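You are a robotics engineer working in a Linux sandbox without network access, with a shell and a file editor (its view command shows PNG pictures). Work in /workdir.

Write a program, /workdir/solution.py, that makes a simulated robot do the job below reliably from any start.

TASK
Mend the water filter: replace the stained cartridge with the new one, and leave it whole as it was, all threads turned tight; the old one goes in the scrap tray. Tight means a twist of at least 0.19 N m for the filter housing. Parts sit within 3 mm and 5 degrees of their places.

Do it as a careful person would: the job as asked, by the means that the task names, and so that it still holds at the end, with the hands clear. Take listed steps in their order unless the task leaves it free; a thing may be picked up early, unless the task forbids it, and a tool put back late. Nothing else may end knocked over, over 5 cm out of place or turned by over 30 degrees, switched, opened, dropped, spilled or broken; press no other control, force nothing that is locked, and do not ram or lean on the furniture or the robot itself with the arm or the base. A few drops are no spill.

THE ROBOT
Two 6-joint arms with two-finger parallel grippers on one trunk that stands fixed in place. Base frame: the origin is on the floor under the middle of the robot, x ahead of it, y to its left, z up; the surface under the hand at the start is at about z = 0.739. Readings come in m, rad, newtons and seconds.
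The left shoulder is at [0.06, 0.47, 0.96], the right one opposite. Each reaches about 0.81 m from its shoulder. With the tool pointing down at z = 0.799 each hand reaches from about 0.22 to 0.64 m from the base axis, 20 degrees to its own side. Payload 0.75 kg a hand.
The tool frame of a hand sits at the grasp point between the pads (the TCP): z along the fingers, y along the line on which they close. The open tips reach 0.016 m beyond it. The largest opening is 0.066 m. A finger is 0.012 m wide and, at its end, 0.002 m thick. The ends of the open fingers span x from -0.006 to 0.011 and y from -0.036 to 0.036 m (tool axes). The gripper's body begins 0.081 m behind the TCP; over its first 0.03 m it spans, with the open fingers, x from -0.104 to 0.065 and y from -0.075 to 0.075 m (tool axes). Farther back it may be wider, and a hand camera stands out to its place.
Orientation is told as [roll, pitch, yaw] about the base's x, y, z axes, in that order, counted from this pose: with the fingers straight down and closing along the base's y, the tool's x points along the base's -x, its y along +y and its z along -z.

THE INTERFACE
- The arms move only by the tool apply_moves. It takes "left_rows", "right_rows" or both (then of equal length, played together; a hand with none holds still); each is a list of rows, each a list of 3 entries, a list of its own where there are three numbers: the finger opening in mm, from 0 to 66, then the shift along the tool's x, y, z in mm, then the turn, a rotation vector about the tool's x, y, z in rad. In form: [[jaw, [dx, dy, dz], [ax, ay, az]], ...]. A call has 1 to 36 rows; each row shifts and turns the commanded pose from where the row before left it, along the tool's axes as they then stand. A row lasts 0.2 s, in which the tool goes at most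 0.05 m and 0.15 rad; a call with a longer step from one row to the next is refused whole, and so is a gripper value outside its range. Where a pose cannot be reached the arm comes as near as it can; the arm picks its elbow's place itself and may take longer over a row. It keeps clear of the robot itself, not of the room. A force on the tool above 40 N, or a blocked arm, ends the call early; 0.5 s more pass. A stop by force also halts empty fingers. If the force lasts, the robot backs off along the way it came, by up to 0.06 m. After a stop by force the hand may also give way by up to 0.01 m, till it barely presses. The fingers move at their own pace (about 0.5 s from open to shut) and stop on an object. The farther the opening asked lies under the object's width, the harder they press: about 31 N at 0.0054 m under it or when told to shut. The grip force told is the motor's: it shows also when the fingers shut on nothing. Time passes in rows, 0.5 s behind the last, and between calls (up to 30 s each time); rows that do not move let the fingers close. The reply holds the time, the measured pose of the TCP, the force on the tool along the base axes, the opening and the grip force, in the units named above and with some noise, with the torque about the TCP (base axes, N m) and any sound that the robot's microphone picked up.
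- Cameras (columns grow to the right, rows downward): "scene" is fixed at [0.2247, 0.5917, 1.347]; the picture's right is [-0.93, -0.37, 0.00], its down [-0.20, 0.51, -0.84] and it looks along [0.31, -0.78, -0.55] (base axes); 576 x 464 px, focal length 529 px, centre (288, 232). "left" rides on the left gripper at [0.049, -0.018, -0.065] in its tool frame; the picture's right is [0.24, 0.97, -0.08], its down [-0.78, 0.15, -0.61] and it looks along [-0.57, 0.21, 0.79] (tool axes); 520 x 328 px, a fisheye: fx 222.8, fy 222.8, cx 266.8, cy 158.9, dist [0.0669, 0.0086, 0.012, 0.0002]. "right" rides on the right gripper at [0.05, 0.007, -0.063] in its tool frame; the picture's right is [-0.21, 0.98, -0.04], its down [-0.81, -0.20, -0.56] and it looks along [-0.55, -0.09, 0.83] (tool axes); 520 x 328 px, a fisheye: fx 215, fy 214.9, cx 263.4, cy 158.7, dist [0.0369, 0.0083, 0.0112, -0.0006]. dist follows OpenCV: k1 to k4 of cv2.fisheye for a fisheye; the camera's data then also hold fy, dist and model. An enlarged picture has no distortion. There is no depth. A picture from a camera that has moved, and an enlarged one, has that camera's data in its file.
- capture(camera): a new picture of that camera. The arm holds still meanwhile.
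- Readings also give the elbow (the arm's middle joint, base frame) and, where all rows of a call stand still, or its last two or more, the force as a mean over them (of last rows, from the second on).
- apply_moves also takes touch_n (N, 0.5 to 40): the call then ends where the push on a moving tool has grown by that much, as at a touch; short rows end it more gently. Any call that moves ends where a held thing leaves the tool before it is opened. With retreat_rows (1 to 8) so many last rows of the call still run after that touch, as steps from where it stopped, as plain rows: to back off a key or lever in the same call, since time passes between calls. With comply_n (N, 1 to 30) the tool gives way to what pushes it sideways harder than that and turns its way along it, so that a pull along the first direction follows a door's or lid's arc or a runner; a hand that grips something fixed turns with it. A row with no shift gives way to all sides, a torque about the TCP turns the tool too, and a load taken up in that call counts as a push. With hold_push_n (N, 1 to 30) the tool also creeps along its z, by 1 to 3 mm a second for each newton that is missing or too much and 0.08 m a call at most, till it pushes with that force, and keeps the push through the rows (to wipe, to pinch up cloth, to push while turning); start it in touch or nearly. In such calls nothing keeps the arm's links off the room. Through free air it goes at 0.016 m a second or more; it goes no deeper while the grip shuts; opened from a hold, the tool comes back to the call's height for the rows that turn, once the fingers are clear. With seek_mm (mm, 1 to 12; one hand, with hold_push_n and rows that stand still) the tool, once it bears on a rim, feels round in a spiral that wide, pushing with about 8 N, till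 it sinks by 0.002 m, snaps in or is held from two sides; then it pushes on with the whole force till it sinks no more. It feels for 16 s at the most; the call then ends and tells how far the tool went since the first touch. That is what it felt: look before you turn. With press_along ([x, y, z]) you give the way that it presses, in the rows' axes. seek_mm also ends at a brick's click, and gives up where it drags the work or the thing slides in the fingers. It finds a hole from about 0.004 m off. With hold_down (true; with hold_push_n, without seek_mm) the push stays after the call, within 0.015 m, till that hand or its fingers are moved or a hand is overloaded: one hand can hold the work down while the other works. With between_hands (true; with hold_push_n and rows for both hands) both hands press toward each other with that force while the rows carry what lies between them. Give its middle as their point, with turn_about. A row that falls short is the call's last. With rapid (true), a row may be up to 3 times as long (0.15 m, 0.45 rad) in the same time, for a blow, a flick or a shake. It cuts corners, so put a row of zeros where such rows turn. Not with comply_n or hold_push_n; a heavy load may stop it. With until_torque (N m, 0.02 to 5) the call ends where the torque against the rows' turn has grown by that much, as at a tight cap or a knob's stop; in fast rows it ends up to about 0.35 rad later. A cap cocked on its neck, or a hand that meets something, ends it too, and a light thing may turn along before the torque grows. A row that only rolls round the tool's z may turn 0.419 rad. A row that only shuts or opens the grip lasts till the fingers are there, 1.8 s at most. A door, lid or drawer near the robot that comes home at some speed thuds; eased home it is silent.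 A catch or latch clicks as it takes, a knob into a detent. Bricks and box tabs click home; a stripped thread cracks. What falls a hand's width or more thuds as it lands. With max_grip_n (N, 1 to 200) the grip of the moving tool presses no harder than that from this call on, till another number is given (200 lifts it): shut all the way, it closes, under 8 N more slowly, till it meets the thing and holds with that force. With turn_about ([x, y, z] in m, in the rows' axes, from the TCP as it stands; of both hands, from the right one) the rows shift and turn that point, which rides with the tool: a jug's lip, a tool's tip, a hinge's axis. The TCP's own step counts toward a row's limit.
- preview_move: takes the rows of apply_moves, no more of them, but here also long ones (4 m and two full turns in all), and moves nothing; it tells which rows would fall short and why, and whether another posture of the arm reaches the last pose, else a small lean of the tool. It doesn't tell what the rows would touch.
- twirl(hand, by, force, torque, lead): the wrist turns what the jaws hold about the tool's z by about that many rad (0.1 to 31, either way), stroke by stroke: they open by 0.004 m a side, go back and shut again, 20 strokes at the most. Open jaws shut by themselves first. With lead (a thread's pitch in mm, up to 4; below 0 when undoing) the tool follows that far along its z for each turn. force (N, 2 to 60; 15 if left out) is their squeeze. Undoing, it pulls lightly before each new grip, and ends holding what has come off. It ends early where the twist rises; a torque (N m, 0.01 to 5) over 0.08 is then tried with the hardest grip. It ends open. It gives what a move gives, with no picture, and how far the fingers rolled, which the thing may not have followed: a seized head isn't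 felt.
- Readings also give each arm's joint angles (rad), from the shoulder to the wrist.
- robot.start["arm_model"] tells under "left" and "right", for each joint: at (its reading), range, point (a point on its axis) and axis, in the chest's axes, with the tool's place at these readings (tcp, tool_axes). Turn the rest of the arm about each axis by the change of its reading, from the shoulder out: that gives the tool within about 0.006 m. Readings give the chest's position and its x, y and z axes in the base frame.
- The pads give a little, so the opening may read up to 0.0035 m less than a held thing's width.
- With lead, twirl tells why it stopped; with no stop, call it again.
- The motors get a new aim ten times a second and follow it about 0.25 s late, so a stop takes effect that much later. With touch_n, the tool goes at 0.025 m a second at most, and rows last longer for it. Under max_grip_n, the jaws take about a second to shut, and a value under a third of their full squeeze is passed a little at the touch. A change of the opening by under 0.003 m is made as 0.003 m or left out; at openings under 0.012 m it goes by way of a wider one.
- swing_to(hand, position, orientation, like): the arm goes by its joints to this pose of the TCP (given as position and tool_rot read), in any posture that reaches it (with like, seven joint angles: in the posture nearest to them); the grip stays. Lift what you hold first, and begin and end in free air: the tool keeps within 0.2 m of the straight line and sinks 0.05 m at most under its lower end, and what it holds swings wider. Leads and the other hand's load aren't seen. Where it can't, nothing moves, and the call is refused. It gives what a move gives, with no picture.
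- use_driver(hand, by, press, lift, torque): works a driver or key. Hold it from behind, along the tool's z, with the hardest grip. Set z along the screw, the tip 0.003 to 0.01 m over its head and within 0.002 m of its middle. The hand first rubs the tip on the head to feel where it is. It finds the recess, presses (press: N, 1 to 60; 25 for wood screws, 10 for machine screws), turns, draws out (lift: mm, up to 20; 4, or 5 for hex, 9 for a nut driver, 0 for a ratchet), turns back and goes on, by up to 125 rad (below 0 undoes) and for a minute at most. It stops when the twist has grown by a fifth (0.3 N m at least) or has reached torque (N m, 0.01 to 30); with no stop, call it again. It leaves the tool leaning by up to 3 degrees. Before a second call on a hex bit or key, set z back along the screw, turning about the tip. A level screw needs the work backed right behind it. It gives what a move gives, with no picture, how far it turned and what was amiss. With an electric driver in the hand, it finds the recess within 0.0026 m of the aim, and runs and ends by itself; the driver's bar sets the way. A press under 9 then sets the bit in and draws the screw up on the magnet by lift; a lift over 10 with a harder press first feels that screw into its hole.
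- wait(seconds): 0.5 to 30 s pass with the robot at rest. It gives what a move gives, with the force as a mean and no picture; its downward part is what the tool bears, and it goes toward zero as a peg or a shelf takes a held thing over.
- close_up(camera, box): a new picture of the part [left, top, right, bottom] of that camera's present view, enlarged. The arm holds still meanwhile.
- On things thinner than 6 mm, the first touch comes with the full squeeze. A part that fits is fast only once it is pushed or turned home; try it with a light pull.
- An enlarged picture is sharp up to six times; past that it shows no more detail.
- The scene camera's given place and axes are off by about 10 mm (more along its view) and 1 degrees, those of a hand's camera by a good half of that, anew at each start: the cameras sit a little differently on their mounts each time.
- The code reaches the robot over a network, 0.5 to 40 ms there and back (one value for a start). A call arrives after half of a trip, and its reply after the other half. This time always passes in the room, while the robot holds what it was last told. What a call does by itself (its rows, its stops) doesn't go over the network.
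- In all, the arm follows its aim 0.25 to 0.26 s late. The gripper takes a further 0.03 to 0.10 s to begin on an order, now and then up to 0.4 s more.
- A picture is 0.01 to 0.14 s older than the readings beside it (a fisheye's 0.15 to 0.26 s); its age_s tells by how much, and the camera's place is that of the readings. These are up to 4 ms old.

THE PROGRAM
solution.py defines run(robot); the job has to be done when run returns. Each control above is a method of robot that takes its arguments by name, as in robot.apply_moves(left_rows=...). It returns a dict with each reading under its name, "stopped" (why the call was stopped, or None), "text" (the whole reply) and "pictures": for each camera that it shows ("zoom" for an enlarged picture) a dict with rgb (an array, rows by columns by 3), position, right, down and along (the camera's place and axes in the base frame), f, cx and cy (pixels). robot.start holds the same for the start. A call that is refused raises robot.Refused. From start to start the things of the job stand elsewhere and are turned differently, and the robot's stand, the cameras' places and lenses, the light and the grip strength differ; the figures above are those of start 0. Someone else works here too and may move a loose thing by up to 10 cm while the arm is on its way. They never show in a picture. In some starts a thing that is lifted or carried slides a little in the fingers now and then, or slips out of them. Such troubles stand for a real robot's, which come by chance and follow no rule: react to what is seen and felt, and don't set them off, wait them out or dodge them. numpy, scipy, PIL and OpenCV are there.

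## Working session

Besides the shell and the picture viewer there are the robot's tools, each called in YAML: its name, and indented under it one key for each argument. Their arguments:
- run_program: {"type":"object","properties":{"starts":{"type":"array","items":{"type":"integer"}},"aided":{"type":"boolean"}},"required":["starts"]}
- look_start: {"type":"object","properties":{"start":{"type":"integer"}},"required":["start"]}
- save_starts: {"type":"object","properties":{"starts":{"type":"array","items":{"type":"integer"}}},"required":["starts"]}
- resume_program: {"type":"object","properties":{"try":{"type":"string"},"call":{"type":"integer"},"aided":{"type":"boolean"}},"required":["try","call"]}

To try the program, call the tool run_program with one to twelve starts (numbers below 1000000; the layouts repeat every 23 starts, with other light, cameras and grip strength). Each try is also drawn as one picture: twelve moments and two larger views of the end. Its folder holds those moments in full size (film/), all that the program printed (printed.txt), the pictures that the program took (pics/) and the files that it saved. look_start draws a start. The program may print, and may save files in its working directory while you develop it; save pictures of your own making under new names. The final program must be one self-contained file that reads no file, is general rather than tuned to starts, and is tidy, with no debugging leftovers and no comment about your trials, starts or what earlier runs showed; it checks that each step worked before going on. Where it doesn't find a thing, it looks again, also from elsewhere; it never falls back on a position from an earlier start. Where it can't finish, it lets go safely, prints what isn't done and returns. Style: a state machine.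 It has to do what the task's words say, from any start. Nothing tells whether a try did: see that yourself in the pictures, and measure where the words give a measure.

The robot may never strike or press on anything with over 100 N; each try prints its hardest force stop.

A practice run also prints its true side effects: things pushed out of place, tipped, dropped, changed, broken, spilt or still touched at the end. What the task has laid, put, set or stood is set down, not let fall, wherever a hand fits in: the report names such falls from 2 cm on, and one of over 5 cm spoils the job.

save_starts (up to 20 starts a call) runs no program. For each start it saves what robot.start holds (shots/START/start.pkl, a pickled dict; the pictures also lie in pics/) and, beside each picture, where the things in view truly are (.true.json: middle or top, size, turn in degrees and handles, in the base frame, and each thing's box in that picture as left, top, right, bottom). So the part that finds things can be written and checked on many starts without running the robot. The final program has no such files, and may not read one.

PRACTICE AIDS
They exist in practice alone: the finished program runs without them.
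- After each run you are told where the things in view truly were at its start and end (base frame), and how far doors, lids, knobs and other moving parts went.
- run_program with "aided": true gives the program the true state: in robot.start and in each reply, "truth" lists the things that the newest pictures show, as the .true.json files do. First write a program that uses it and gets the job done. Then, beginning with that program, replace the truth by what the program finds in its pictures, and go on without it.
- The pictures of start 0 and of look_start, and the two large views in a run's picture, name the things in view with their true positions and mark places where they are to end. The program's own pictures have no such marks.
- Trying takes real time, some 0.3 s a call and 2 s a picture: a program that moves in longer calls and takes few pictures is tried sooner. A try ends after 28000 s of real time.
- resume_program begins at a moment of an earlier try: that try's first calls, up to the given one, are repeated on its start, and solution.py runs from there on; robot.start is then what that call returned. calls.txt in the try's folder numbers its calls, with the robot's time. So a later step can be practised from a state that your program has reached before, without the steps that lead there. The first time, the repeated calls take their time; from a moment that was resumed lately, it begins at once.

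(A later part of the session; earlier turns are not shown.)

```bash
cd /workdir && cat src/f_cell.py
```

```text
# --------------------------------------------------------------- the bench

TABLE_AREA, ROLLING_AREA = (150, 720, -520, 380), (130, 830, -600, 480)
ON_FILTER, STANDING, FALLEN, IN_HAND = "on the filter", "standing on the table", "fallen over", "in the hand"
IN_TRAY, LOST, GIVEN_UP = "in the tray", "out of sight", "not found or out of reach"
SEARCH_STEPS = [(0, 0), (-90, 0), (0, -130), (0, 130), (90, -70), (90, 70), (-150, -200), (-150, 200), (200, 0),
                (200, -200)]
CAP_VIEWS = [(0.0, 0.0), (0.4, 1.2), (0.4, -1.2), (-0.3, 0.0), (0.45, 0.0)]


class Part:
    """A round part and where it is.

    `band` is the width of its blue ends. `grip` is counted from its foot; `seat`, and
    `entry` where it first meets its mate, from the table.
    """

    def __init__(self, name, top, foot, band, grip, seat, entry, squeeze):
        self.name, self.top, self.foot, self.band = name, top, foot, band
        self.grip, self.seat, self.entry, self.squeeze = grip, seat, entry, squeeze
        self.radius, _, self.height = top[-1].corners.max(0)
        self.body = lathe((self.radius, 0), (self.radius, self.height))
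        self.place = ON_FILTER
        self.pose = self.in_hand = None

    def held_across(self):
        return self.in_hand[2, 2] > -0.95


class Bench:
    """What is known of the things on the bench, and how the hands keep clear of them."""

    def __init__(self, robot):
        self.link = Link(robot)
        self.right, self.left = Arm(self.link, "right"), Arm(self.link, "left")
        self.old, self.new = (Part(name, CARTRIDGE_TOP, CARTRIDGE_FOOT, 8, 97, DECK, SPIGOT_TOP, 25)
                              for name in ("stained cartridge", "new cartridge"))
        self.cap = Part("centring cap", CAP_TOP, [], 0, 19, 131.8, 139.8, 22)
        self.housing = Part("housing", HOUSING_TOP, HOUSING_FOOT, 22, 120, DECK + 0.3, 145.0, 200)
        self.new.place = LOST
        self.parts = [self.old, self.new, self.cap, self.housing]
        self.holds = {self.right: None, self.left: None}
        self.size, self.floor = 1.03, 739.0
        self.base = self.tray = self.tray_shape = None
        self.ground, self.room, self.backdrop = np.zeros((0, 3)), np.zeros(0), np.zeros((0, 4))

    def scaled(self, frame):
        return frame @ sized(self.size)

    def level(self, height):
        """The filter's own frame, this high up its axis."""
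        return self.base @ pose(UP * height * self.size)

    def along(self, part, share):
        """The point on the part's axis at this share of its height."""
        return carry(self.scaled(part.pose), UP * part.height * share)

    def offset(self, part):
        """Where the part's foot lies from its seat, in the filter's axes."""
        return carry(inv(self.level(part.seat)), part.pose[:3, 3])

    def lies_in_tray(self, part):
        ends = carry(inv(self.tray), [self.along(part, 0), self.along(part, 1)])
        dbg('ends in tray', ends.ravel(), corners_of(self.tray_shape).max(0)) #D
        return (abs(ends) < corners_of(self.tray_shape).max(0) + UP * 10).all() and np.ptp(ends[:, 2]) < 22

    def filter_shape(self):
        fitted = [part for part in self.parts if part.place == ON_FILTER and part is not self.holds[self.right]]
        if not fitted:
            return [screen((26, DECK), (26, NECK_TOP))] + BLOCK
        return lifted(fitted[-1].top, fitted[-1].seat) + [screen((29, DECK))] + BLOCK

    def obstacles(self, but=None):
        """Balls (x, y, z, radius) that fill the filter and the parts on the table."""
        tower = corners_of(self.filter_shape())[:, 2].max()
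        balls = [(self.base, (x, y, 16), 17) for x in np.linspace(-112, 39, 9) for y in np.linspace(-41, 41, 5)]
        balls += [(self.base, (0, 0, z), 32) for z in np.linspace(25, tower - 20, 7)]
        balls += [(self.base, point, 9) for point in TAP_LINE]
        for part in self.parts:
            if part.place in (STANDING, FALLEN) and part is not but:
                balls += [(part.pose, (0, 0, z), part.radius + 2) for z in np.linspace(10, part.height - 10, 7)]
        return np.array([(*carry(self.scaled(frame), point), radius * self.size) for frame, point, radius in balls])

    def clutter(self, but=None):
        """The obstacles, the tray's rim, and what stands behind the filter."""
        length, width, height = corners_of(self.tray_shape).max(0)
        steps = np.linspace(-1, 1, 17)
        rim = [(*carry(self.tray, (length * x, width * y, height - 4)), 4)
               for x in steps for y in steps if max(abs(x), abs(y)) == 1]
        beyond = (abs(carry(inv(self.tray), self.backdrop[:, :3])[:, :2]) > (length + 20, width + 20)).any(1)
        return np.r_[self.obstacles(but), rim, self.backdrop[beyond]]

    def in_backdrop(self, point):
        tall = self.backdrop[self.backdrop[:, 2] > self.floor + 80]
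        return (norm(tall[:, :2] - point[:2], axis=1) < 20).any()

    def gaps(self, hand, balls):
        """For each box of the open hand, its least gap to the balls or (but for the fingers) the table."""
        local = carry(inv(hand), np.concatenate([balls[:, :3] - UP * rise for rise in (0, 50, 100)]))[:, None]
        beyond = np.maximum(HAND_BOXES[:, 0] - local, local - HAND_BOXES[:, 1])
        gaps = norm(np.maximum(beyond, 0), axis=2) + np.minimum(beyond.max(2), 0) - np.tile(balls[:, 3:], (3, 1))
        heights = (HAND_BOXES[2:] * hand[2, :3]).min(1).sum(1) + hand[2, 3] - self.floor
        return np.minimum(gaps.min(0), np.r_[np.inf, np.inf, heights])

    def free_spots(self, part):
        """Bare places within the right hand's reach, and how well each suits; the housing leaves one for the cap."""
        balls = self.obstacles(but=part)
        reach = norm(self.ground[:, :2] - self.right.shoulder[:2], axis=1)
        gaps = norm(self.ground[:, None, :2] - balls[:, :2], axis=2) - balls[:, 3]
        usable = (self.room > 36) & (gaps.min(1) > 36) & (reach > 240) & (reach < 540)
        if not usable.any():
            raise Trouble("no free place is seen on the table")
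        spots, room = self.ground[usable], self.room[usable] - 45
        gap = gaps[usable][:, balls[:, 2] > self.floor + 60].min(1)
        for other in self.parts:
            if other.place == FALLEN:
                gap = np.minimum(gap, norm(spots - self.along(other, 0.5), axis=1) - 70)
        score = np.minimum(room, gap - 115)
        if part is self.housing and self.cap.place == ON_FILTER:
            left_for_cap = np.minimum(score, norm(spots[:, None] - spots, axis=2) - 145).max(1)
            score = np.minimum(np.minimum(room, gap - 75), left_for_cap) + 0.05 * room
        return spots, score

    def travel(self, arm, goal):
        """Takes the hand to the goal, over whatever stands in the way."""
        here, part, balls = arm.pose(), self.holds[arm], self.obstacles()
        load = np.r_[[UP * TIP], carry(self.scaled(part.in_hand), part.body) if part else np.zeros((0, 3))]
        hang = max(-(load @ frame[2, :3]).min() for frame in (here, goal))
        path = np.linspace(here[:2, 3], goal[:2, 3], 20)
        gaps = norm(path[:, None] - balls[:, :2], axis=2).min(0) - balls[:, 3]
        tops = balls[:, 2] + balls[:, 3]
        wide = max(here[2, 2], goal[2, 2]) > -0.94 or (part and part.held_across())
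        height = max(np.max(tops[gaps < (170 if wide else 70)] + 15, initial=self.floor + 50) + hang,
                     np.max(tops[gaps < 135] - 35, initial=self.floor))
        over = [arm.eased(raised(frame, height - frame[2, 3])) for frame in (here, goal) if frame[2, 3] < height]
        direct = norm(path[-1] - path[0]) < 25 and norm(rotvec(goal[:3, :3] @ here[:3, :3].T)) < 0.3
        arm.move(*([] if direct else over), goal)

    def rest(self, arm):
        if norm(arm.pose()[:3, 3] - REST[arm.side][:3, 3]) > 40:
            self.travel(arm, REST[arm.side])

    def make_way(self, arm):
        """Rests the other arm."""
        self.rest(self.left if arm is self.right else self.right)


class Lookout(Bench):
    """The looks that keep the knowledge of the bench up to date."""

    def look(self, arm, box=NEAR_BOX):
        """A picture; what the hand holds is measured in it."""
        view, part = arm.look(box), self.holds[arm]
        if part:
            self.check_grip(arm)
            if not part.held_across():
                self.see_held(view, part)
            part.pose = arm.pose() @ part.in_hand
            view.covers.append(view.pixels(carry(self.scaled(part.pose), part.body)))
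        return view

    def gripping(self, arm):
        return abs(arm.opening() - 2 * self.holds[arm].radius * self.size + 1) < 6 and arm.jaw == 0

    def check_grip(self, arm):
        if not self.gripping(arm):
            raise Trouble(f"the {self.holds[arm].name} is not in the {arm.side} hand")

    def see_held(self, view, part):
        frame = self.scaled(self.right.pose() @ part.in_hand)
        fit = view.refine(part.top + part.foot, frame, reaches=NEAR)
        if not fit.good():
            dbg('held first', fit.shares, fit.counts) #D
            tops = [view.refine(part.top, view.slide(part.top, frame @ pose(-UP * slid), 8.0), tilt=8 * DEG)
                    for slid in (0, 6, 12)]
            fit = max(tops, key=lambda top: top.shares[-1])
            if part.foot:
                fit = best_of([fit_ends(view, part.top, part.foot, fit.pose, 5 * DEG)], 0.5) or fit
        dbg_fit(view, 'held ' + part.name, part.top + part.foot, fit) #D
        if not fit.good(0.5):
            raise Trouble(f"the {part.name} is not seen in the hand")
        dbg('   slid', (inv(self.right.pose()) @ rigid(fit.pose))[:3, 3] - part.in_hand[:3, 3]) if norm((inv(self.right.pose()) @ rigid(fit.pose))[:3, 3] - part.in_hand[:3, 3]) > 3.5 else 0 #D
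        part.in_hand = inv(self.right.pose()) @ rigid(fit.pose)

    def see_filter(self, view, shape=None):
        """Finds the filter near where it was. Tells whether it is there."""
        shape, frame = shape or self.filter_shape(), self.scaled(self.base)
        fits = [view.refine(shape, start, reaches=reaches, tilt=2 * DEG)
                for start in (frame, view.slide(shape, frame, 25.0)) for reaches in (FAR, NEAR)]
        fit = best_of([fit for fit in fits if angle_between(fit.pose[:3, 2], UP) < 6 * DEG], count=15)
        dbg_fit(view, 'filter', shape, fit) #D
        if fit:
            self.base = rigid(fit.pose)
        return fit is not None

    def see_top(self, view, part, frame, reach=15.0, expected=True):
        """Finds the part's top near where `frame` puts it. Tells whether it is there."""
        start = view.slide(part.top, self.scaled(frame), reach)
        fit = view.refine(part.top, start, reaches=NEAR, tilt=0.2 * DEG)
        if not fit.good(0.85) and norm(frame[:2, 3] - self.base[:2, 3]) < 20:
            fit = view.refine(part.top, fit.pose, reaches=NEAR, tilt=6 * DEG)
            fit.pose = self.scaled(pose(carry(fit.pose, UP * part.grip) - UP * part.grip * self.size))
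        distance = norm(carry(fit.pose, UP * part.height) - view.camera[:3, 3])
        share = 0.85 if not expected else 0.55 if part is self.cap else 0.75
        found = fit.good(share) and abs(fit.pose[2, 3] - frame[2, 3]) < 6 + 0.07 * distance
        dbg_fit(view, 'top ' + part.name + str(found), part.top, fit) #D
        if found:
            part.pose = rigid(fit.pose)
        return found

    def see_fitted(self, view, part):
        """Finds the filter and, on its own, the part that is uppermost on it."""
        tower = screen((30, DECK), (part.radius + 2, part.seat + part.height + 8))
        return self.see_filter(view, [tower] + BLOCK) and any(
            self.see_top(view, part, self.level(part.seat + high), 10.0, high < 5) for high in (2, 15))

    def see_standing(self, view, part):
        """Finds the part upright, where it was or anywhere else on the table or the filter's deck."""
        if part.place == STANDING:
            x, y, z = part.pose[:3, 3]
            if self.see_top(view, part, pose((x, y, z if z > self.floor + 20 else self.floor)), 20.0):
                return True
        taken = [self.base] + [other.pose for other in self.parts if other.place == STANDING and other is not part]
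        height, eye = part.height * self.size, view.camera[:3, 3]
        for step in (0, DECK):
            level = self.floor + step * self.size + height
            for top in view.discs(part.top[-1].colour, part.radius * self.size, level, TABLE_AREA):
                foot = eye + (top - eye) * (level - eye[2]) / (top[2] - eye[2]) - UP * height
                on_deck = beside_block(carry(inv(self.scaled(self.base)), foot)) < 0
                if on_deck == (step > 0) and all(norm(foot[:2] - frame[:2, 3]) > 38 for frame in taken):
                    if not self.in_backdrop(foot) and self.see_top(view, part, pose(foot), 5.0, expected=False):
                        part.pose = pose(foot) if norm(top - eye) > 200 else part.pose
                        return True
        return False

    def fit_skirt(self, view, middle, axis, tilt):
        """Fits the loose cap's outline by its hue or by its darkness, whichever shows it better."""
        frame = self.scaled(pose(middle, swing(UP, axis))) @ pose(-UP * SKIRT_TOP / 2)
        shapes = [[Piece(colour, SKIRT)] for colour in ("drab", "grey")]
        fits = [view.refine(shape, view.slide(shape, frame, 20.0), tilt=tilt) for shape in shapes]
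        for fit in fits:
            fit.shares *= -10 < carry(fit.pose, UP * SKIRT_TOP / 2)[2] - self.floor < DECK + 45
        return max(fits, key=lambda fit: fit.shares[0])

    def skirt_fits(self, view, middle):
        """The fits, at any slant, of the cap's outline near a point."""
        axes = [rot(heading(yaw * DEG) * tilt * DEG) @ UP for tilt in (33, 66) for yaw in range(0, 360, 45)]
        fits = [self.fit_skirt(view, middle, axis, 10 * DEG) for axis in [UP] + axes]
        return [fit for fit in fits if fit.good(0.55, 12) and looks_grey(view, fit.pose)]

    def find_cap(self, views, middle):
        """The pose of the cap that explains its outlines from several sides, or None."""
        guesses = [(carry(fit.pose, UP * SKIRT_TOP / 2), unit(fit.pose[:3, 2]))
                   for view in views for fit in self.skirt_fits(view, middle)]
        trials = [[self.fit_skirt(view, *guess, 0.1 * DEG) for view in views] for guess in guesses]
        fits = max(trials, key=lambda fits: sum(fit.shares[0] for fit in fits if fit.good(0.3, 12)), default=[])
        for view, fit in zip(views, fits): dbg_fit(view, 'cap ' + str(fit.pose[:3, 3]) + str(fit.pose[:3, 2]), CAP_SKIRT, fit) #D
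        seen = [(view, fit.pose) for view, fit in zip(views, fits) if fit.good(0.5, 12)]
        if len(seen) < 2 or np.ptp([frame[:3, 3] for _, frame in seen], axis=0).max() > 25:
            return None
        turned, faces = pose(UP * SKIRT_TOP, FINGERS_DOWN), []
        for view, frame in seen:
            facing = unit(frame[:3, 3] - view.camera[:3, 3]) @ frame[:3, 2]
            faces.append((abs(facing), view, frame if facing > 0 else frame @ turned))
        _, view, face = max(faces, key=first)
        return rigid(face if looks_hollow(view, face) else face @ turned)

    def cap_candidates(self, view):
        """The middles of the grey discs that may be the cap, the nearest to its last place first."""
        eye, found = view.camera[:3, 3], []
        for disc in view.discs("grey", self.cap.radius * self.size, self.floor + 15, TABLE_AREA, most=8):
            middle = eye + (disc - eye) * (self.floor + 15 - eye[2]) / (disc[2] - eye[2])
            if looks_grey(view, pose(middle) @ sized(0.6)) and not self.in_backdrop(middle):
                fit = best_of(self.skirt_fits(view, middle))
                dbg_fit(view, 'cap candidate', CAP_SKIRT, fit) #D
                found += [carry(fit.pose, UP * SKIRT_TOP / 2)] if fit else []
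        return sorted(found, key=lambda middle: norm(middle[:2] - self.cap.pose[:2, 3]))

    def see_fallen_cap(self, view):
        """Finds the tipped or upturned cap where it was. Tells whether it is there."""
        cap = self.cap
        fit = self.fit_skirt(view, self.along(cap, 0.5), cap.pose[:3, 2], 0.3 * DEG)
        dbg_fit(view, 'fallen cap' + str(fit.pose[:3, 3]) + str(fit.pose[:3, 2]), CAP_SKIRT, fit) #D
        if fit.good(0.45):
            cap.pose = rigid(fit.pose)
        return fit.good(0.45)

    def looks_like(self, view, part, frame):
        """Whether what lies at `frame` is this cartridge by its stain, or the housing the right way round."""
        if part is self.housing:
            foot, top = housing_bands(view, frame)
            return top > foot
        axis = carry(frame, np.outer(np.linspace(0.25, 0.75, 9) * part.height, UP))
        return (np.median(view.sample(view.tint("red"), view.pixels(axis))) > 0.06) == (part is self.old)

    def see_side(self, view, part, frames):
        """Finds the part on its side, near one of these poses. Tells whether it is there."""
        fits = [view.refine(part.top + part.foot, frame, tilt=10 * DEG) for frame in frames]
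        level = self.floor + part.radius * self.size
        fit = best_of([fit for fit in fits if fit.counts.min() >= 8 and abs(fit.pose[2, 2]) < 0.6
                       and -20 < carry(fit.pose, UP * part.height / 2)[2] - level < 60
                       and self.looks_like(view, part, fit.pose)], 0.7)
        dbg_fit(view, 'lying ' + part.name, part.top + part.foot, fit) #D
        if fit:
            part.pose = rigid(fit.pose)
        return fit is not None

    def see_lying(self, view, part):
        """Finds the part on its side, where it was or anywhere else in the picture."""
        if part.pose is None:
            return False
        if part is self.cap:
            return self.see_fallen_cap(view)
        before, lay = self.scaled(part.pose), abs(part.pose[2, 2]) < 0.6
        if lay and self.see_side(view, part, [before, view.slide(part.top + part.foot, before, 25.0)]):
            return True
        radius, length, band = self.size * np.array([part.radius, part.height, part.band])
        guesses = [self.scaled(guess) for height in (0, DECK)
                   for guess in lying_guesses(view, radius, length, band, self.floor + height + radius, ROLLING_AREA)]
        if not self.see_side(view, part, guesses):
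            return False
        way = before[:3, 2] if lay else (self.along(part, 0.5) - before[:3, 3]) * (1, 1, 0)
        if part is not self.housing and way @ part.pose[:3, 2] < 0:
            part.pose = self.end_for_end(part)
        return True

    def end_for_end(self, part):
        return part.pose @ pose(UP * part.height * self.size, FINGERS_DOWN)

    def see_tray(self, view):
        """Finds the tray again, where it was or shoved aside."""
        fit = (best_of([view.refine(self.tray_shape, view.slide(self.tray_shape, self.tray, 30.0))], count=20)
               or find_moved(view, self.tray_shape, self.tray))
        dbg_fit(view, 'tray', self.tray_shape, fit) #D
        if fit:
            eye, rim = view.camera[:3, 3], carry(fit.pose, UP * TRAY_RIM)
            rim = eye + (rim - eye) * (self.floor + TRAY_RIM - eye[2]) / (rim[2] - eye[2])
            dbg('tray shift', rim - UP * TRAY_RIM - self.tray[:3, 3]) #D
            self.tray = pose(rim - UP * TRAY_RIM, rot(UP * bearing(fit.pose[:3, 0])))
        return fit is not None

    def viewpoints(self, arm, point):
        """Yields wide pictures from more and more places over and around a point."""
        self.make_way(arm)
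        for dx, dy in SEARCH_STEPS:
            y = np.clip(point[1] + dy, *((-420, 60) if arm is self.right else (0, 380)))
            self.travel(arm, arm.facing(np.array([np.clip(point[0] + dx, 280, 620), y, self.floor]), 310.0))
            yield self.look(arm, WIDE_BOX)

    def search_filter(self):
        for view in self.viewpoints(self.right, self.base[:3, 3]):
            frame = self.scaled(self.base)
            fit = find_moved(view, self.filter_shape(), frame) or find_moved(view, BLOCK, frame)
            dbg_fit(view, 'search filter', BLOCK, fit) #D
            if fit:
                self.base = rigid(fit.pose)
                return
        raise Trouble("the filter is not found")

    def search_tray(self):
        turns = itertools.cycle((0.0, 0.6, -0.6, 1.2))
        for view in self.viewpoints(self.left, self.base[:3, 3] + (80, 280, 0)):
            found = find_tray(view, self.floor, TABLE_AREA)
            if found:
                self.travel(self.left, self.left.facing(found[0][:3, 3], 310.0, aside=next(turns)))
                found = find_tray(self.look(self.left, WIDE_BOX), self.floor, around(found[0], 190))
            if found and found[3]:
                self.tray, self.tray_shape = found[0], tray_shape(*found[1:3])
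                dbg('tray', self.tray[:3, 3], bearing(self.tray[:3, 0]) / DEG, found[1:]) #D
                return
        raise Trouble("the tray is not found")

    def search_cap(self):
        """Looks at each grey disc from several sides, to learn whether it is the cap and how it lies."""
        arm, cap, tried = self.right, self.cap, []
        for view in self.viewpoints(arm, cap.pose[:3, 3]):
            for middle in self.cap_candidates(view):
                if sum(norm(middle - other) < 40 for other in tried) > 1:
                    continue
                tried.append(middle)
                views = []
                for lean, aside in CAP_VIEWS:
                    goal = arm.facing(middle, 250.0, lean, aside)
                    if arm.posture(goal, arm.joints()):
                        self.travel(arm, goal)
                        views.append(self.look(arm, arm.box_on(middle, 110)))
                frame = self.find_cap(views, middle)
                if frame is not None:
                    cap.pose = frame if frame[2, 2] < 0.98 else pose(frame[:3, 3])
                    return FALLEN if frame[2, 2] < 0.98 else STANDING
        return GIVEN_UP

    def search_part(self, part):
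        """Looks for a part on the filter, fallen over and upright on the table. Tells where it is."""
        right, last = self.right, (self.base if part.pose is None else part.pose)[:3, 3]
        mates = [self.old, self.new] if part in (self.old, self.new) else [part]
        if norm(last[:2] - self.base[:2, 3]) < 60 and all(mate.place != ON_FILTER for mate in mates):
            self.search_filter()
            self.travel(right, right.leaning(right.upright(self.level(part.seat + part.height + 65)[:3, 3])))
            if self.see_fitted(self.look(right), part):
                return ON_FILTER
        if part is self.cap:
            return self.search_cap()
        arms = [right, self.left] if part is self.old else [right]
        for arm in sorted(arms, key=lambda arm: norm(arm.shoulder - last)):
            for view in self.viewpoints(arm, last):
                dbg_fit(view, 'search', None, None) #D
                for see, place in ((self.see_lying, FALLEN), (self.see_standing, STANDING)):
                    if see(view, part) and see(self.look(arm, arm.box_on(self.along(part, 0.5), part.height)), part):
                        return IN_TRAY if part is self.old and self.lies_in_tray(part) else place
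        return GIVEN_UP

    def map_table(self):
        """Looks over the table beside the filter: what stands there and where it is bare."""
        self.make_way(self.right)
        self.travel(self.right, self.right.facing(self.base[:3, 3] + (-20, -140, 0), 320.0))
        view = self.look(self.right, WIDE_BOX)
        base = raised(self.base, self.floor - self.base[2, 3])
        self.ground, self.room = free_table(view, base, self.size, TABLE_AREA)
        for part in self.parts:
            if part.place in (STANDING, LOST) and self.see_standing(view, part):
                part.place = STANDING

    def note_backdrop(self):
        """Takes what is not bare table behind the filter to rise steeply from its edge."""
        behind = (self.room < -35) & (self.ground[:, 0] > self.base[0, 3] + 70)
        ground, depth = self.ground[behind][::3], -self.room[behind][::3]
        self.backdrop = np.c_[ground + np.outer(np.minimum(1.4 * depth, 250), UP), np.zeros(len(ground))]
```

```bash
cd /workdir && cat src/g_hands.py
```

```text
# ---------------------------------------------------------------- handling


# A grip on a fallen part: at what share of its height; the hand's yaw (None: along the part), its
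# tilt towards the part's foot and its lean sideways; how far aside of the part it comes down; and
# how far the part's axis lies beyond the grasp point.
Grip = namedtuple("Grip", "share yaw tilt lean aside depth")
TIPPABLE = np.cos(28 * DEG)


def crowding(gaps):
    return np.maximum(15 - gaps, 0).sum()


def best_reached(arm, options):
    """Of options (score, pose, ...), the best whose pose the arm reaches; or None."""
    return next((option for option in sorted(options, key=first, reverse=True) if arm.reaches(option[1])), None)


class Handling(Lookout):
    """Taking, setting down and fitting the parts."""

    def grip_pose(self, part, roll):
        """Where the right hand holds an upright part from above."""
        hand = self.right.upright(carry(self.scaled(part.pose), UP * part.grip), roll)
        axes = swing(UP, part.pose[:3, 2]) @ hand[:3, :3]
        return self.right.leaning(pose(hand[:3, 3] - axes[:, 0], axes))

    def cross_pose(self, part, frame, grip, back=0.0, out=1.8):
        """Where a hand is, `back` from its grip on a part that lies at `frame` and `out` times as far aside."""
        axis = frame[:3, 2] if grip.yaw is None else heading(grip.yaw)
        side = rot(axis * grip.lean) @ unit(np.cross(UP, axis))
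        square = pose(carry(self.scaled(frame), UP * part.height * grip.share), np.c_[-axis, side, np.cross(side, axis)])
        return square @ pose((0, out * grip.aside, -back), rot([0, grip.tilt, 0])) @ pose((-2, 0, -grip.depth))

    def holding_pose(self, part, frame, roll=0.0):
        """Where the right hand is when the part that it holds stands at `frame`."""
        hand = self.right.upright(frame[:3, 3], roll)
        held = hand @ part.in_hand
        return pose(frame[:3, 3], swing(held[:3, 2], frame[:3, 2])) @ pose(-held[:3, 3]) @ hand

    def sight(self, arm, part):
        """Finds the part under the hand; if it is not there, it counts as lost."""
        see = {ON_FILTER: self.see_fitted, STANDING: self.see_standing, FALLEN: self.see_lying}[part.place]
        if not see(self.look(arm, LONG_BOX if part.place == FALLEN else NEAR_BOX), part):
            part.place = LOST
            raise Trouble(f"the {part.name} is not seen where it was")

    def hover(self, part, roll=0.0):
        """Looks at an upright part from close above."""
        arm = self.right
        self.make_way(arm)
        if part.place == ON_FILTER:
            high = 0 if part.pose is None else np.clip(self.offset(part)[2] - 8, 0, 15)
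            part.pose = self.level(part.seat + 4 + high)
        self.travel(arm, arm.leaning(arm.upright(self.along(part, 1) + UP * 45, arm.joints()[5].clip(-2.9, 2.9))))
        if abs(arm.joints()[5] - roll) > 0.2:
            arm.roll(roll - arm.joints()[5])
        self.sight(arm, part)

    def centre(self, arm, part, aim):
        """Brings the hand by eye to the pose that `aim` gives for the part. Tells how much deeper it ends."""
        for slack in np.arange(10) * 0.2 + (0.7 if part is self.housing else 2.0 if part.place == FALLEN else 1.0):
            miss = inv(aim()) @ arm.pose()
            dbg('  grasp miss', miss[:3, 3], rotvec(miss[:3, :3]) / DEG) #D
            if norm(miss[:3, 3] * (0.7, 1, 0.2)) < slack and norm(miss[:2, 2]) < slack * DEG:
                return miss[2, 3]
            if norm(aim()[:2, 3] - arm.pose()[:2, 3]) < 25:
                arm.settle(aim())
            elif part.place == FALLEN:
                raise Trouble(f"the {part.name} lies elsewhere than it seemed")
            else:
                self.travel(arm, arm.leaning(raised(aim(), 20)))
            self.sight(arm, part)
        raise Trouble(f"the hand could not be centred over the {part.name}")

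    def grasp(self, part, roll=0.0):
        """Centres the right hand over an upright part, comes down and shuts on it."""
        arm, clear = self.right, TIP + (part.height - part.grip) * self.size + 8
        self.hover(part, roll)
        deep = self.centre(arm, part, lambda: self.grip_pose(part, roll) @ pose(-UP * clear))
        arm.move(pose(self.grip_pose(part, roll)[:3, 2] * (clear - deep)) @ arm.pose(), pace=4.0)
        self.shut(arm, part)

    def side_grips(self, arm, part):
        """Yields (cost, the part's pose, grip) for a part on its side; a cartridge's two ends are alike.

        The right hand tilts so that it can stand the part up. A hand that comes down aside
        first rolls the part off what it lies against.
        """
        slim, aside = part is not self.housing, OPEN / 2 + 3 - part.radius * self.size
        frames = [part.pose, self.end_for_end(part)] if slim else [part.pose]
        tilts = np.array([30, 20, 10] if arm is self.right else [0, 20, -20]) * DEG
        for frame, share, tilt, lean, way in itertools.product(
                frames, (0.4, 0.53, 0.66, 0.79), tilts, np.array([0, 7, -7, 14, -14, 22, -22]) * DEG, (0, 1, -1) if slim else [0]):
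            cost = 20 * abs(tilt - tilts[0]) + 30 * abs(lean) + 8 * abs(way) + 30 * abs(share - 0.53)
            yield cost + 15 * (frame is not part.pose), frame, Grip(share, None, tilt, lean, way * aside, 6)

    def cap_grips(self):
        """Yields the same for the cap; an upturned one can be tipped over only from a slanting grip."""
        axis = self.cap.pose[:3, 2]
        for yaw, tilt in itertools.product(np.arange(0, 360, 10) * DEG, np.array([0, 20, -20, 38, -38]) * DEG):
            grip = Grip(0.6, yaw, tilt, 0, 0, 13 if axis[2] > 0.9 else 8)
            held = axis @ self.cross_pose(self.cap, self.cap.pose, grip)[:3, :3]
            yield 15 * abs(tilt) + 150 * abs(held[1]) + 35 * (held[2] > TIPPABLE), self.cap.pose, grip

    def choose_grip(self, arm, part):
        """The best way to grip a fallen part: (score, the hand's pose, the part's pose, grip); or None."""
        balls, options = self.clutter(but=part), []
        for cost, frame, grip in self.cap_grips() if part is self.cap else self.side_grips(arm, part):
            goal = self.cross_pose(part, frame, grip)
            gaps = self.gaps(goal, balls)
            if gaps.min() > -12:
                options.append((-crowding(gaps) - cost - arm.strain(goal), goal, frame, grip))
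        return best_reached(arm, options)

    def pick_up_fallen(self, arm, part, grip):
        """Centres a hand over a fallen part, shuts on it and lifts it."""
        clear = min(part.radius, part.height / 2) * self.size + 22
        self.make_way(arm)
        self.travel(arm, arm.leaning(raised(self.cross_pose(part, part.pose, grip, clear, 1), 50)))
        self.sight(arm, part)
        self.centre(arm, part, lambda: self.cross_pose(part, part.pose, grip, clear, 1))
        path = ((21, 1), (21, 2.4), (21, 1.8), (0, 1.8))
        arm.move(*[self.cross_pose(part, part.pose, grip, back, out) for back, out in path], pace=4.0)
        part.pose = pose(arm.pose()[:3, 1] * 1.8 * grip.aside) @ part.pose
        self.shut(arm, part)
        part.place = IN_HAND
        arm.move(arm.leaning(raised(arm.pose(), 50)), pace=6.0)

    def shut(self, arm, part):
        arm.set_jaw(0, max_grip_n=part.squeeze)
        self.holds[arm], part.in_hand = part, inv(arm.pose()) @ part.pose
        self.check_grip(arm)

    def let_go(self, arm, place, opening=OPEN):
        """Opens the hand and draws it back off the part."""
        part, self.holds[arm] = self.holds[arm], None
        part.pose, part.place = arm.pose() @ part.in_hand, place
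        arm.set_jaw(opening)
        arm.draw_back()

    def draw_up(self, part, rise):
        """Draws the held part up along the filter's axis."""
        arm, hand, pivot = self.right, self.right.pose(), self.level(part.entry)[:3, 3]
        arm.move(*[arm.leaning(pose(self.base[:3, 2] * height) @ hand, pivot)
                   for height in np.linspace(0, rise, int(rise / 10) + 2)[1:]], pace=5.0)

    def lift_off(self, part):
        """Draws the held part off the filter, keeping it on the axis by eye."""
        part.place, part.pose = IN_HAND, self.right.pose() @ part.in_hand
        start = part.seat + self.offset(part)[2] / self.size + 20
        self.draw_up(part, 20.0)
        for height in np.arange(part.entry + 27, start + 5, -20.0)[::-1]:
            self.watch_filter()
            dbg('  lift', self.offset(part)) #D
            self.right.move(self.over_filter(part, height), pace=4.0)

    def clear_roll(self, part):
        """The wrist's roll at which the hand best keeps clear of what is beside a standing part."""
        balls = self.obstacles(but=part)
        return min(np.arange(-6, 7) * 0.45,
                   key=lambda roll: crowding(self.gaps(self.grip_pose(part, roll), balls)) + 3 * abs(roll))

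    def pick_up(self, part):
        """Takes an upright part clear of what it is on, and sees how it sits in the hand."""
        arm = self.right
        if self.holds[arm] is not part:
            self.grasp(part, self.clear_roll(part) if part.place == STANDING else 0.0)
        part.pose = arm.pose() @ part.in_hand
        *aside, height = self.offset(part)
        if norm(aside) < 20 and height < (part.entry - part.seat) * self.size + 8:
            self.lift_off(part)
        elif part.place != IN_HAND:
            part.place = IN_HAND
            arm.move(arm.leaning(raised(arm.pose(), 25)), pace=6.0)
        self.look(arm)

    def touch_down(self, arm, goal):
        """Lowers what the hand holds, from just over the goal, until it is borne."""
        arm.move(raised(goal, 14), pace=6.0)
        if not arm.press([raised(goal, height) for height in np.arange(11, -28, -2.5)]):
            raise Trouble(f"the {self.holds[arm].name} met nothing to stand on")
        arm.move(raised(arm.pose(), 1.5))

    def roomy_pose(self, part, hand_at):
        """Of the poses `hand_at(spot, turn)` over the free spots, the one with most room for a leaning hand."""
        (spots, scores), balls, options = self.free_spots(part), self.clutter(), []
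        for k, turn in itertools.product(np.argsort(scores)[::-1][:120:3], np.arange(-165, 180, 15) * DEG):
            goal = hand_at(spots[k], turn)
            gaps = np.minimum(self.gaps(goal, balls), self.gaps(goal @ pose(-UP * 50), balls))
            if gaps.min() > -10:
                options.append((scores[k] - crowding(gaps - 15) - self.right.strain(goal), goal))
        best = best_reached(self.right, options)
        if not best:
            raise Trouble(f"there is no room to stand the {part.name} up")
        dbg('stand', best[0], best[1][:3, 3], self.right.posture(best[1], self.right.joints())) #D
        return best[1]

    def set_down(self, part):
        """Stands a part that is held from above on a free spot."""
        arm, (spots, scores) = self.right, self.free_spots(part)
        frame = pose(spots[scores.argmax()])
        dbg('spot', part.name, frame[:3, 3]) #D
        self.travel(arm, raised(self.holding_pose(part, frame), 35))
        self.look(arm)
        self.touch_down(arm, self.holding_pose(part, frame))
        self.let_go(arm, STANDING)

    def stand_up(self, part):
        """Stands a fallen part on a free spot; an upturned cap only gets room for a better grip."""
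        arm, upturned = self.right, part.in_hand[2, 2] > 0.5
        end = pose(UP * KNOB_TOP * self.size, FINGERS_DOWN) if upturned else pose()
        goal = self.roomy_pose(part, lambda spot, roll: self.holding_pose(part, pose(spot) @ end, roll))
        self.travel(arm, raised(goal, 35))
        self.touch_down(arm, goal)
        self.let_go(arm, LOST if upturned else STANDING)

    def tip_cap_over(self):
        """Sets the cap on its edge and draws it over onto its foot, swivelling in a light grip."""
        arm, cap = self.right, self.cap
        slant = np.arccos(cap.in_hand[2, 2])
        lean = min(38 * DEG, np.pi - slant)

        def on_edge(spot, yaw):
            hand = pose(axes=pointing(yaw, -lean * np.sign(cap.in_hand[0, 2])))
            rim = carry(self.scaled(hand @ cap.in_hand), cap.body)
            return pose(spot - rim[rim[:, 2].argmin()] + cap.radius * unit(hand[:3, 2] * (1, 1, 0))) @ hand

        goal = self.roomy_pose(cap, on_edge)
        self.travel(arm, raised(goal, 35))
        self.touch_down(arm, goal)
        hand, ahead = arm.pose(), unit(goal[:3, 2] * (1, 1, 0))
        arc = [cap.radius * self.size * (np.cos(angle) * ahead + np.sin(angle) * UP)
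               for angle in np.arange(slant + lean - 5 * DEG, 150 * DEG, 8 * DEG)]
        arm.move(*[raised(pose(point - arc[0]) @ hand, -3) for point in arc[1:]], pace=2.0, max_grip_n=4)
        dbg('tipped', slant / DEG, arm.pose()[:3, 3] - hand[:3, 3], arm.read('force'), arm.opening()); dbg_fit(arm.look(), 'tipped', None, None) #D
        self.let_go(arm, LOST)

    def laying_pose(self, frame):
        """Where the left hand has the stained cartridge lying along the frame's x, clear of the tap."""
        arm, old, balls, options = self.left, self.old, self.obstacles(), []
        for way, shift, lean in itertools.product((1, -1), (0, -15, 15), np.arange(-30, 31, 3) * DEG):
            along = way * frame[:3, 0]
            axes = pointing(bearing(-along * old.in_hand[0, 2]))
            axes = rot(along * lean) @ swing(axes @ old.in_hand[:3, 2], along) @ axes
            middle = carry(frame, (0, shift, old.radius * self.size))
            goal = pose(middle - axes @ carry(self.scaled(old.in_hand), UP * old.height / 2), axes)
            cost = 30 * abs(lean) + 0.2 * abs(shift) + 2 * angle_between(axes[:, 0], arm.pose()[:3, 0])
            options.append((min(self.gaps(goal, balls).min(), 30) - cost, goal))
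        best = best_reached(arm, options)
        if not best:
            raise Trouble("the tray is out of reach")
        dbg('lay', best[0], best[1][:3, 2]) #D
        return best[1]

    def lay_down(self, frame):
        """Lays the stained cartridge from the left hand onto the frame's middle."""
        arm, goal = self.left, self.laying_pose(frame)
        self.travel(arm, arm.leaning(raised(goal, 200)))
        arm.move(raised(goal, 70), pace=15.0)
        arm.move(raised(goal, 45), pace=6.0)
        self.touch_down(arm, goal)
        self.let_go(arm, LOST, arm.opening() + 10)
        arm.move(arm.leaning(raised(arm.pose(), 100)))
        arm.set_jaw(OPEN)

    def over_filter(self, part, height):
        """The hand's pose that has the held part's foot at this height on the filter's axis."""
        return self.right.leaning(self.holding_pose(part, self.level(height)),
                                  self.level(max(height, part.entry))[:3, 3])

    def watch_filter(self):
        """Sees the held part and the filter in one picture."""
        view = self.look(self.right)
        return self.see_filter(view) or self.see_filter(view, BLOCK)

    def line_up(self, part, height, settle=True):
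        """Brings the held part's foot onto the filter's axis by eye."""
        for slack in 0.8 + 0.2 * np.arange(8):
            if not self.watch_filter():
                raise Trouble("the filter is not seen under the hand")
            goal = self.over_filter(part, height)
            miss = inv(goal @ part.in_hand) @ part.pose
            dbg('  line up', miss[:3, 3], rotvec(miss[:3, :3]) / DEG, 'in hand', part.in_hand[:3, 3]) #D
            if norm(miss[:3, 3] * (1, 1, 0.25)) < slack and norm(miss[:2, 2]) < 1.5 * DEG:
                return
            if settle:
                self.right.settle(goal)
            else:
                self.right.move(goal, pace=1.0)

    def lower(self, part, heights, force=5.0):
        """Lowers the held part along the filter's axis. Tells at what height its foot ends."""
        self.right.press([self.over_filter(part, height) for height in heights], force)
        self.watch_filter()
        dbg('lowered', self.offset(part), round(angle_between(part.pose[:3, 2], self.base[:3, 2]) / DEG, 1)) #D
        return part.seat + self.offset(part)[2] / self.size

    def insert(self, part, depth):
        """Sets the held part onto the filter until its foot is down at `depth`."""
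        arm = self.right
        self.travel(arm, self.over_filter(part, part.entry + 35))
        if not self.watch_filter():
            self.search_filter()
            self.travel(arm, self.over_filter(part, part.entry + 35))
        for _ in range(4):
            self.line_up(part, part.entry + 5)
            height = self.lower(part, np.arange(part.entry - 2, depth - 16, -3.0))
            if depth + 2.5 < height < part.entry - 4:
                height = self.lower(part, np.arange(height - 2, depth - 10, -2.0), 10.0)
            if height < depth + 2.5:
                return
            self.lift_off(part)
        raise Trouble(f"the {part.name} does not go onto the filter")
```

```bash
cd /workdir && cat src/h_job.py
```

```text
# ----------------------------------------------------------------- the job

ROLL_START, ROLL_END, ROLL_LIMIT = 2.65, 2.85, 3.0
THREAD_PITCH = 3.0
TIGHT_TWIST, AIMED_TWIST = 0.19, 0.36
SURVEY_POSES = [pose((330, -170, 1080), pointing(0, 0.3)), pose((340, -200, 1070), pointing(0.7, 0.15)),
                pose((380, -60, 1070), pointing(0.5, 0.3)), pose((380, -300, 1070), pointing(0.2, 0.1))]
CLOSE_VIEWS = [((-40, -30, 110), 0.4, 0.2), ((-50, 0, 65), -0.2, 0.2), ((0, -40, 65), 0.9, 0.1), ((0, 0, 50), 0.5, 0.0)]
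LEFT_VIEWS = [(330, 0.6, 0.0), (340, 0.6, -0.6), (300, 0.45, 0.5), (380, 0.7, -0.3), (280, 0.5, 0.0)]
TRAY_VIEWS = [(-10, -125, 250), (-10, 110, 250), (-10, -170, 280), (-10, 160, 280), (-10, 0, 300)]
MOST_TROUBLES = 14


class Job(Handling):
    """The state machine. Each state is a method that returns the next state."""

    def __init__(self, robot):
        super().__init__(robot)
        self.surveyed = self.closing = self.tight = False
        self.strokes_out, self.troubles = 3, 0
        self.seated = set()

    def run(self):
        state = self.decide
        while state:
            dbg('\n==', state.__name__, self.link.readings['t']) if state != self.decide else 0 #D
            try:
                state = state()
            except (Trouble, ValueError, cv2.error) as trouble:
                print(f"{state.__name__}: {trouble}")
                dbg('Trouble', trouble if isinstance(trouble, Trouble) else __import__('traceback').format_exc()) #D
                self.troubles += 1
                state = self.recover if self.troubles < MOST_TROUBLES + 4 else self.report
            dbg_truth() #D

    def decide(self):
        """Chooses the next step from where the parts are."""
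        old, new, cap, housing = self.parts
        places, held = [part.place for part in self.parts], self.holds[self.right]
        if self.troubles >= MOST_TROUBLES or GIVEN_UP in places[1:]:
            return self.withdraw
        if not self.surveyed:
            return self.survey
        if self.tray is None:
            return self.survey_tray
        if self.holds[self.left]:
            return self.scrap_old
        if held and held.held_across():
            return self.park
        if LOST in places:
            return self.search
        if FALLEN in places:
            return self.take_fallen
        if housing.place == ON_FILTER and not self.closing:
            return self.unscrew if self.strokes_out else self.take_housing
        if held is housing and cap not in self.seated or held is cap and new not in self.seated:
            return self.park
        if cap.place == ON_FILTER and new not in self.seated:
            return self.take_cap
        if old.place not in (IN_TRAY, GIVEN_UP):
            return self.hand_over
        if housing.place == ON_FILTER:
            return self.withdraw if self.tight else self.screw_on
        return self.fit_new if new not in self.seated else self.fit_cap if cap not in self.seated else self.fit_housing

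    def sighting(self, arm, goal, box, area):
        """Looks for the closed filter from `goal`: a list of one sighting for `calibrate`, or of none."""
        arm.move(goal)
        view = arm.look(box)
        fit = find_filter(view, self.filter_shape(), self.size, self.floor, area)
        dbg_fit(view, 'survey', self.filter_shape(), fit) #D
        return [(arm.joints(), rigid(inv(fit.pose) @ view.camera))] if fit else []

    def survey(self):
        """Finds the filter and, from several sides of it, its size and the right arm's errors."""
        arm = self.right
        self.left.move(REST["left"])
        arm.find_camera(SURVEY_POSES)
        for goal in SURVEY_POSES:
            sightings = self.sighting(arm, goal, WIDE_BOX, TABLE_AREA)
            if sightings:
                break
        else:
            raise Trouble("the filter is not found")
        self.base, self.size, arm.slack = calibrate(arm, sightings, self.size, 0.01)
        for shift, yaw, lean in CLOSE_VIEWS:
            top = np.r_[self.base[:2, 3], self.floor + (DECK + self.housing.height) * self.size]
            goal = arm.leaning(pose(top + shift, pointing(yaw, lean)))
            sightings += self.sighting(arm, goal, NEAR_BOX, around(self.base, 140))
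            if len(sightings) > 2:
                self.base, self.size, arm.slack = calibrate(arm, sightings, self.size, 0.1)
                self.floor = self.base[2, 3]
        if len(sightings) < 4:
            raise Trouble("the filter is not seen from enough sides")
        dbg('base', self.base[:3, 3], self.size, arm.slack / DEG) #D
        self.map_table()
        self.note_backdrop()
        self.surveyed = True
        return self.decide

    def survey_tray(self):
        """Measures the left arm's errors against the filter, then finds the tray."""
        arm, sightings = self.left, []
        self.make_way(arm)
        goals = [arm.facing(self.level(60)[:3, 3], *view) for view in LEFT_VIEWS]
        arm.find_camera([REST["left"]] + goals)
        for goal in goals:
            if len(sightings) < 3:
                sightings += self.sighting(arm, goal, WIDE_BOX, around(self.base, 160))
        if len(sightings) < 2:
            raise Trouble("the left camera does not see the filter")
        base, _, arm.slack = calibrate(arm, sightings, self.size, 0.003)
        arm.stand = self.base @ inv(base) @ arm.stand
        dbg('left slack', arm.slack / DEG, base[:3, 3], bearing(arm.stand[:3, 0]) / DEG) #D
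        self.search_tray()
        self.rest(arm)
        return self.decide

    def unscrew(self):
        """Turns the housing back by one stroke of the wrist; where it catches, it is eased the other way."""
        arm = self.right
        self.grasp(self.housing, ROLL_START)
        dbg('stroke', self.offset(self.housing), self.right.opening()) #D
        for limit in (0.45, 0.55, 0.7, 0.9, 1.2):
            angle = -ROLL_END - arm.joints()[5]
            if not arm.roll(angle, pace=0.12, sink=THREAD_PITCH * angle / (2 * np.pi), until_torque=limit):
                break
            dbg('caught', arm.joints()[5], arm.read('torque')) #D
            arm.roll(min(0.4, ROLL_LIMIT - arm.joints()[5]), pace=0.1, sink=-1.0, until_torque=1.0)
        self.let_go(arm, ON_FILTER)
        self.strokes_out -= 1
        return self.decide

    def take_housing(self):
        """Tries with a light pull whether the housing is off its thread, and lifts it off."""
        arm, housing = self.right, self.housing
        self.map_table()
        self.grasp(housing)
        self.watch_filter()
        hand, before = arm.pose(), self.offset(housing)[2]
        route = arm.route([arm.leaning(raised(hand, 30), self.level(housing.entry)[:3, 3])], 3.5)
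        for step in range(1, len(route)):
            arm.follow(route[step - 1:step + 1])
            if arm.pose()[2, 3] > hand[2, 3] + 5:
                break
        self.watch_filter()
        dbg('tug', before, self.offset(housing)[2], arm.pose()[2, 3] - hand[2, 3], step) #D
        if self.offset(housing)[2] < min(before + 2.5, 10.0):
            arm.follow(route[step::-1])
            self.strokes_out = 1
            raise Trouble("the housing is still on its thread")
        self.lift_off(housing)
        return self.park

    def take_cap(self):
        self.map_table()
        self.pick_up(self.cap)
        return self.park

    def park(self):
        """Puts down what the right hand holds, and sees that it stands."""
        part = self.holds[self.right]
        if not part.held_across():
            self.pick_up(part)
            self.set_down(part)
        elif part is self.cap and part.in_hand[2, 2] < TIPPABLE:
            self.tip_cap_over()
        else:
            self.stand_up(part)
        if part.place == STANDING:
            self.hover(part)
        return self.decide

    def hand_over(self):
        """Takes the stained cartridge and passes it to the left hand, which grips it across."""
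        right, left, old = self.right, self.left, self.old
        self.pick_up(old)
        yaw, lean = 80 * DEG, 60 * DEG
        place = np.array([390, 40, self.floor + TAP_TOP * self.size + 95])
        right.move(right.leaning(raised(right.pose(), place[2] + 25 - right.pose()[2, 3])),
                   pose(place, pointing(yaw, lean)))
        self.look(right)
        for back in (70, 45, 0):
            axes = pointing(yaw, lean - np.pi / 2)
            axes = swing(axes[:, 0], old.pose[:3, 2]) @ axes
            left.move(pose(carry(self.scaled(old.pose), UP * 46), axes) @ pose(-UP * (back + 5)),
                      pace=25.0 if back == 70 else 5.0)
            if back:
                view = left.look()
                fit = view.refine(STAINED_PLEATS, view.slide(STAINED_PLEATS, self.scaled(old.pose), 35.0))
                dbg_fit(view, 'handover', STAINED_PLEATS, fit) #D
                if not fit.good(0.5):
                    raise Trouble("the left hand does not see the stained cartridge")
                old.pose = rigid(fit.pose)
        in_right = old.in_hand
        try:
            self.shut(left, old)
        except Trouble:
            self.holds[left], old.in_hand = None, in_right
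            raise
        self.let_go(right, IN_HAND)
        return self.scrap_old

    def scrap_old(self):
        """Looks past the stained cartridge for the tray, lays it in, and sees that it lies there."""
        arm, old = self.left, self.old
        self.make_way(arm)
        axes = pointing(bearing(-self.laying_pose(self.tray)[:3, 0]))
        goals = [arm.leaning(pose(self.tray[:3, 3] - axes @ view, axes), self.tray[:3, 3]) for view in TRAY_VIEWS]
        for goal in sorted(goals[:2], key=arm.stretch) + goals[2:]:
            self.travel(arm, goal)
            if self.see_tray(self.look(arm, WIDE_BOX)):
                break
        else:
            self.search_tray()
        self.lay_down(raised(self.tray, TRAY_FLOOR))
        view = self.look(arm, LONG_BOX)
        if self.see_tray(view) and self.see_lying(view, old):
            old.place = IN_TRAY if self.lies_in_tray(old) else FALLEN
        return self.decide

    def fit_new(self):
        return self.fit(self.new)

    def fit_cap(self):
        return self.fit(self.cap)

    def fit(self, part):
        """Sets the part onto the filter, unless it is there, and sees that it is down on its seat."""
        for _ in range(3):
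            if part.place == ON_FILTER:
                self.hover(part)
                dbg('seated', self.offset(part)) #D
                if self.offset(part)[2] < 2.5:
                    self.seated.add(part)
                    return self.decide
            self.pick_up(part)
            self.insert(part, part.seat)
            self.let_go(self.right, ON_FILTER)
        raise Trouble(f"the {part.name} is not down on its seat")

    def fit_housing(self):
        """Lowers the housing over the cartridge onto the neck, and starts its thread."""
        arm, housing = self.right, self.housing
        self.pick_up(housing)
        self.closing = True
        self.insert(housing, self.cap.seat)
        self.lower(housing, np.linspace(110, NECK_TOP + 5, 8))
        for _ in range(4):
            self.line_up(housing, NECK_TOP + 5, settle=False)
            if self.lower(housing, np.arange(NECK_TOP - 1, DECK - 10, -2.5), 4.0) < NECK_TOP - 3.5:
                break
            self.draw_up(housing, 10.0)
        else:
            raise Trouble("the housing does not go onto the neck")
        housing.place = ON_FILTER
        self.turn_in()
        return self.screw_on

    def turn_in(self):
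        """One stroke along the thread. Tells whether the twist rose."""
        arm = self.right
        angle = ROLL_END - arm.joints()[5]
        rose = arm.roll(angle, pace=0.15, sink=THREAD_PITCH * angle / (2 * np.pi), until_torque=0.12)
        dbg('screw', rose, arm.joints()[5], arm.read('force'), arm.read('torque')) #D
        self.let_go(arm, ON_FILTER)
        return rose

    def screw_on(self):
        for _ in range(5):
            self.grasp(self.housing, -ROLL_END)
            dbg('stroke', self.offset(self.housing), self.right.opening()) #D
            if self.turn_in():
                return self.tighten
        self.closing = False
        raise Trouble("the housing's thread does not take")

    def tighten(self):
        """Presses the filter onto the table and turns the housing until the twist is well over tight."""
        arm, housing = self.right, self.housing
        self.grasp(housing)
        hand, twists = arm.pose(), []
        arm.press([raised(hand, -depth) for depth in np.arange(1.5, 14, 1.5)], 7.0)
        while len(twists) < 3 or (np.mean(twists[-3:]) < AIMED_TWIST and len(twists) < 70):
            arm.roll(0.025)
            twists.append(arm.read("torque")[2])
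        twist = np.convolve(twists, np.ones(3) / 3, "valid").max()
        dbg('twists', np.array(twists), arm.read('force')) #D
        self.let_go(arm, ON_FILTER)
        self.sight(arm, housing)
        dbg('seated', self.offset(housing), twist) #D
        if twist < TIGHT_TWIST + 0.1:
            raise Trouble(f"the housing took only {twist:.2f} N m")
        if self.offset(housing)[2] > 2.5:
            self.closing, self.strokes_out = False, 3
            raise Trouble(f"the housing binds {self.offset(housing)[2]:.1f} mm over its seat")
        print(f"The housing is tightened with {twist:.2f} N m.")
        self.tight = True
        if self.old.place == GIVEN_UP:
            self.old.place = LOST
        return self.decide

    def search(self):
        part = next(part for part in self.parts if part.place == LOST)
        self.seated.discard(part)
        part.place = self.search_part(part)
        dbg('found', part.name, part.place, part.pose is not None and (self.along(part, 0.5), part.pose[:3, 2])) #D
        return self.decide

    def take_fallen(self):
        """Picks up a fallen part; what stands too near it is moved first."""
        part = next(part for part in self.parts if part.place == FALLEN)
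        arms = [self.left, self.right] if part is self.old else [self.right]
        grips = [(arm, self.choose_grip(arm, part)) for arm in arms]
        dbg('grips', [(arm.side, grip and (round(grip[0], 1), grip[2] is part.pose, grip[3])) for arm, grip in grips]) #D
        grips = [(grip[0] + 25 * (arm is self.left), arm, *grip[2:]) for arm, grip in grips if grip]
        if grips:
            _, arm, part.pose, grip = max(grips, key=first)
            self.pick_up_fallen(arm, part, grip)
            return self.decide
        for other in self.parts:
            if other.place == STANDING and norm((other.pose[:3, 3] - self.along(part, 0.5))[:2]) < 110:
                self.troubles += 1
                self.map_table()
                self.pick_up(other)
                return self.park
        part.place = GIVEN_UP
        return self.decide

    def recover(self):
        """After a trouble: notes what has left the hands, and draws empty hands back."""
        self.link.call("wait", seconds=1.0)
        for arm, part in self.holds.items():
            if part and not self.gripping(arm):
                self.holds[arm], part.place, part.pose = None, LOST, arm.pose() @ part.in_hand
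                dbg('dropped', part.name, 'foot', part.pose[:3, 3] - self.base[:3, 3]) #D
            elif part and part.place != IN_HAND:
                self.holds[arm] = None
        if self.housing.place != IN_HAND:
            self.seated.discard(self.cap)
        for arm, part in self.holds.items():
            if not part:
                arm.set_jaw(OPEN)
                if arm.pose()[2, 3] < self.floor + 250 or arm is self.left and self.holds[self.right] is self.old:
                    arm.draw_back(8.0)
        if self.surveyed and not self.holds[self.left]:
            self.rest(self.left)
        return self.decide

    def withdraw(self):
        """Sets down whatever the hands still hold, at the last right where it is, and takes them clear."""
        if self.troubles < MOST_TROUBLES + 2:
            if self.holds[self.right]:
                return self.park
            if self.holds[self.left]:
                self.make_way(self.left)
                self.lay_down(pose((self.base[0, 3], self.base[1, 3] + 250, self.floor)))
        for arm, part in self.holds.items():
            if part:
                hand = arm.pose()
                arm.press([raised(hand, -depth) for depth in np.arange(3, hand[2, 3] - self.floor, 3.0)])
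                self.let_go(arm, FALLEN)
            if self.surveyed:
                self.rest(arm)
        return self.report

    def report(self):
        if self.tight and self.old.place == IN_TRAY:
            print("The filter is mended and the stained cartridge is in the scrap tray.")
            return None
        if not self.tight:
            print("Not done: the filter is not closed tight over the new cartridge.")
        if self.old.place != IN_TRAY:
            print("Not done: the stained cartridge is not in the scrap tray.")
        for part in self.parts:
            print(f"The {part.name} is {part.place}.")
        return None


def run(robot):
    Job(robot).run()
```

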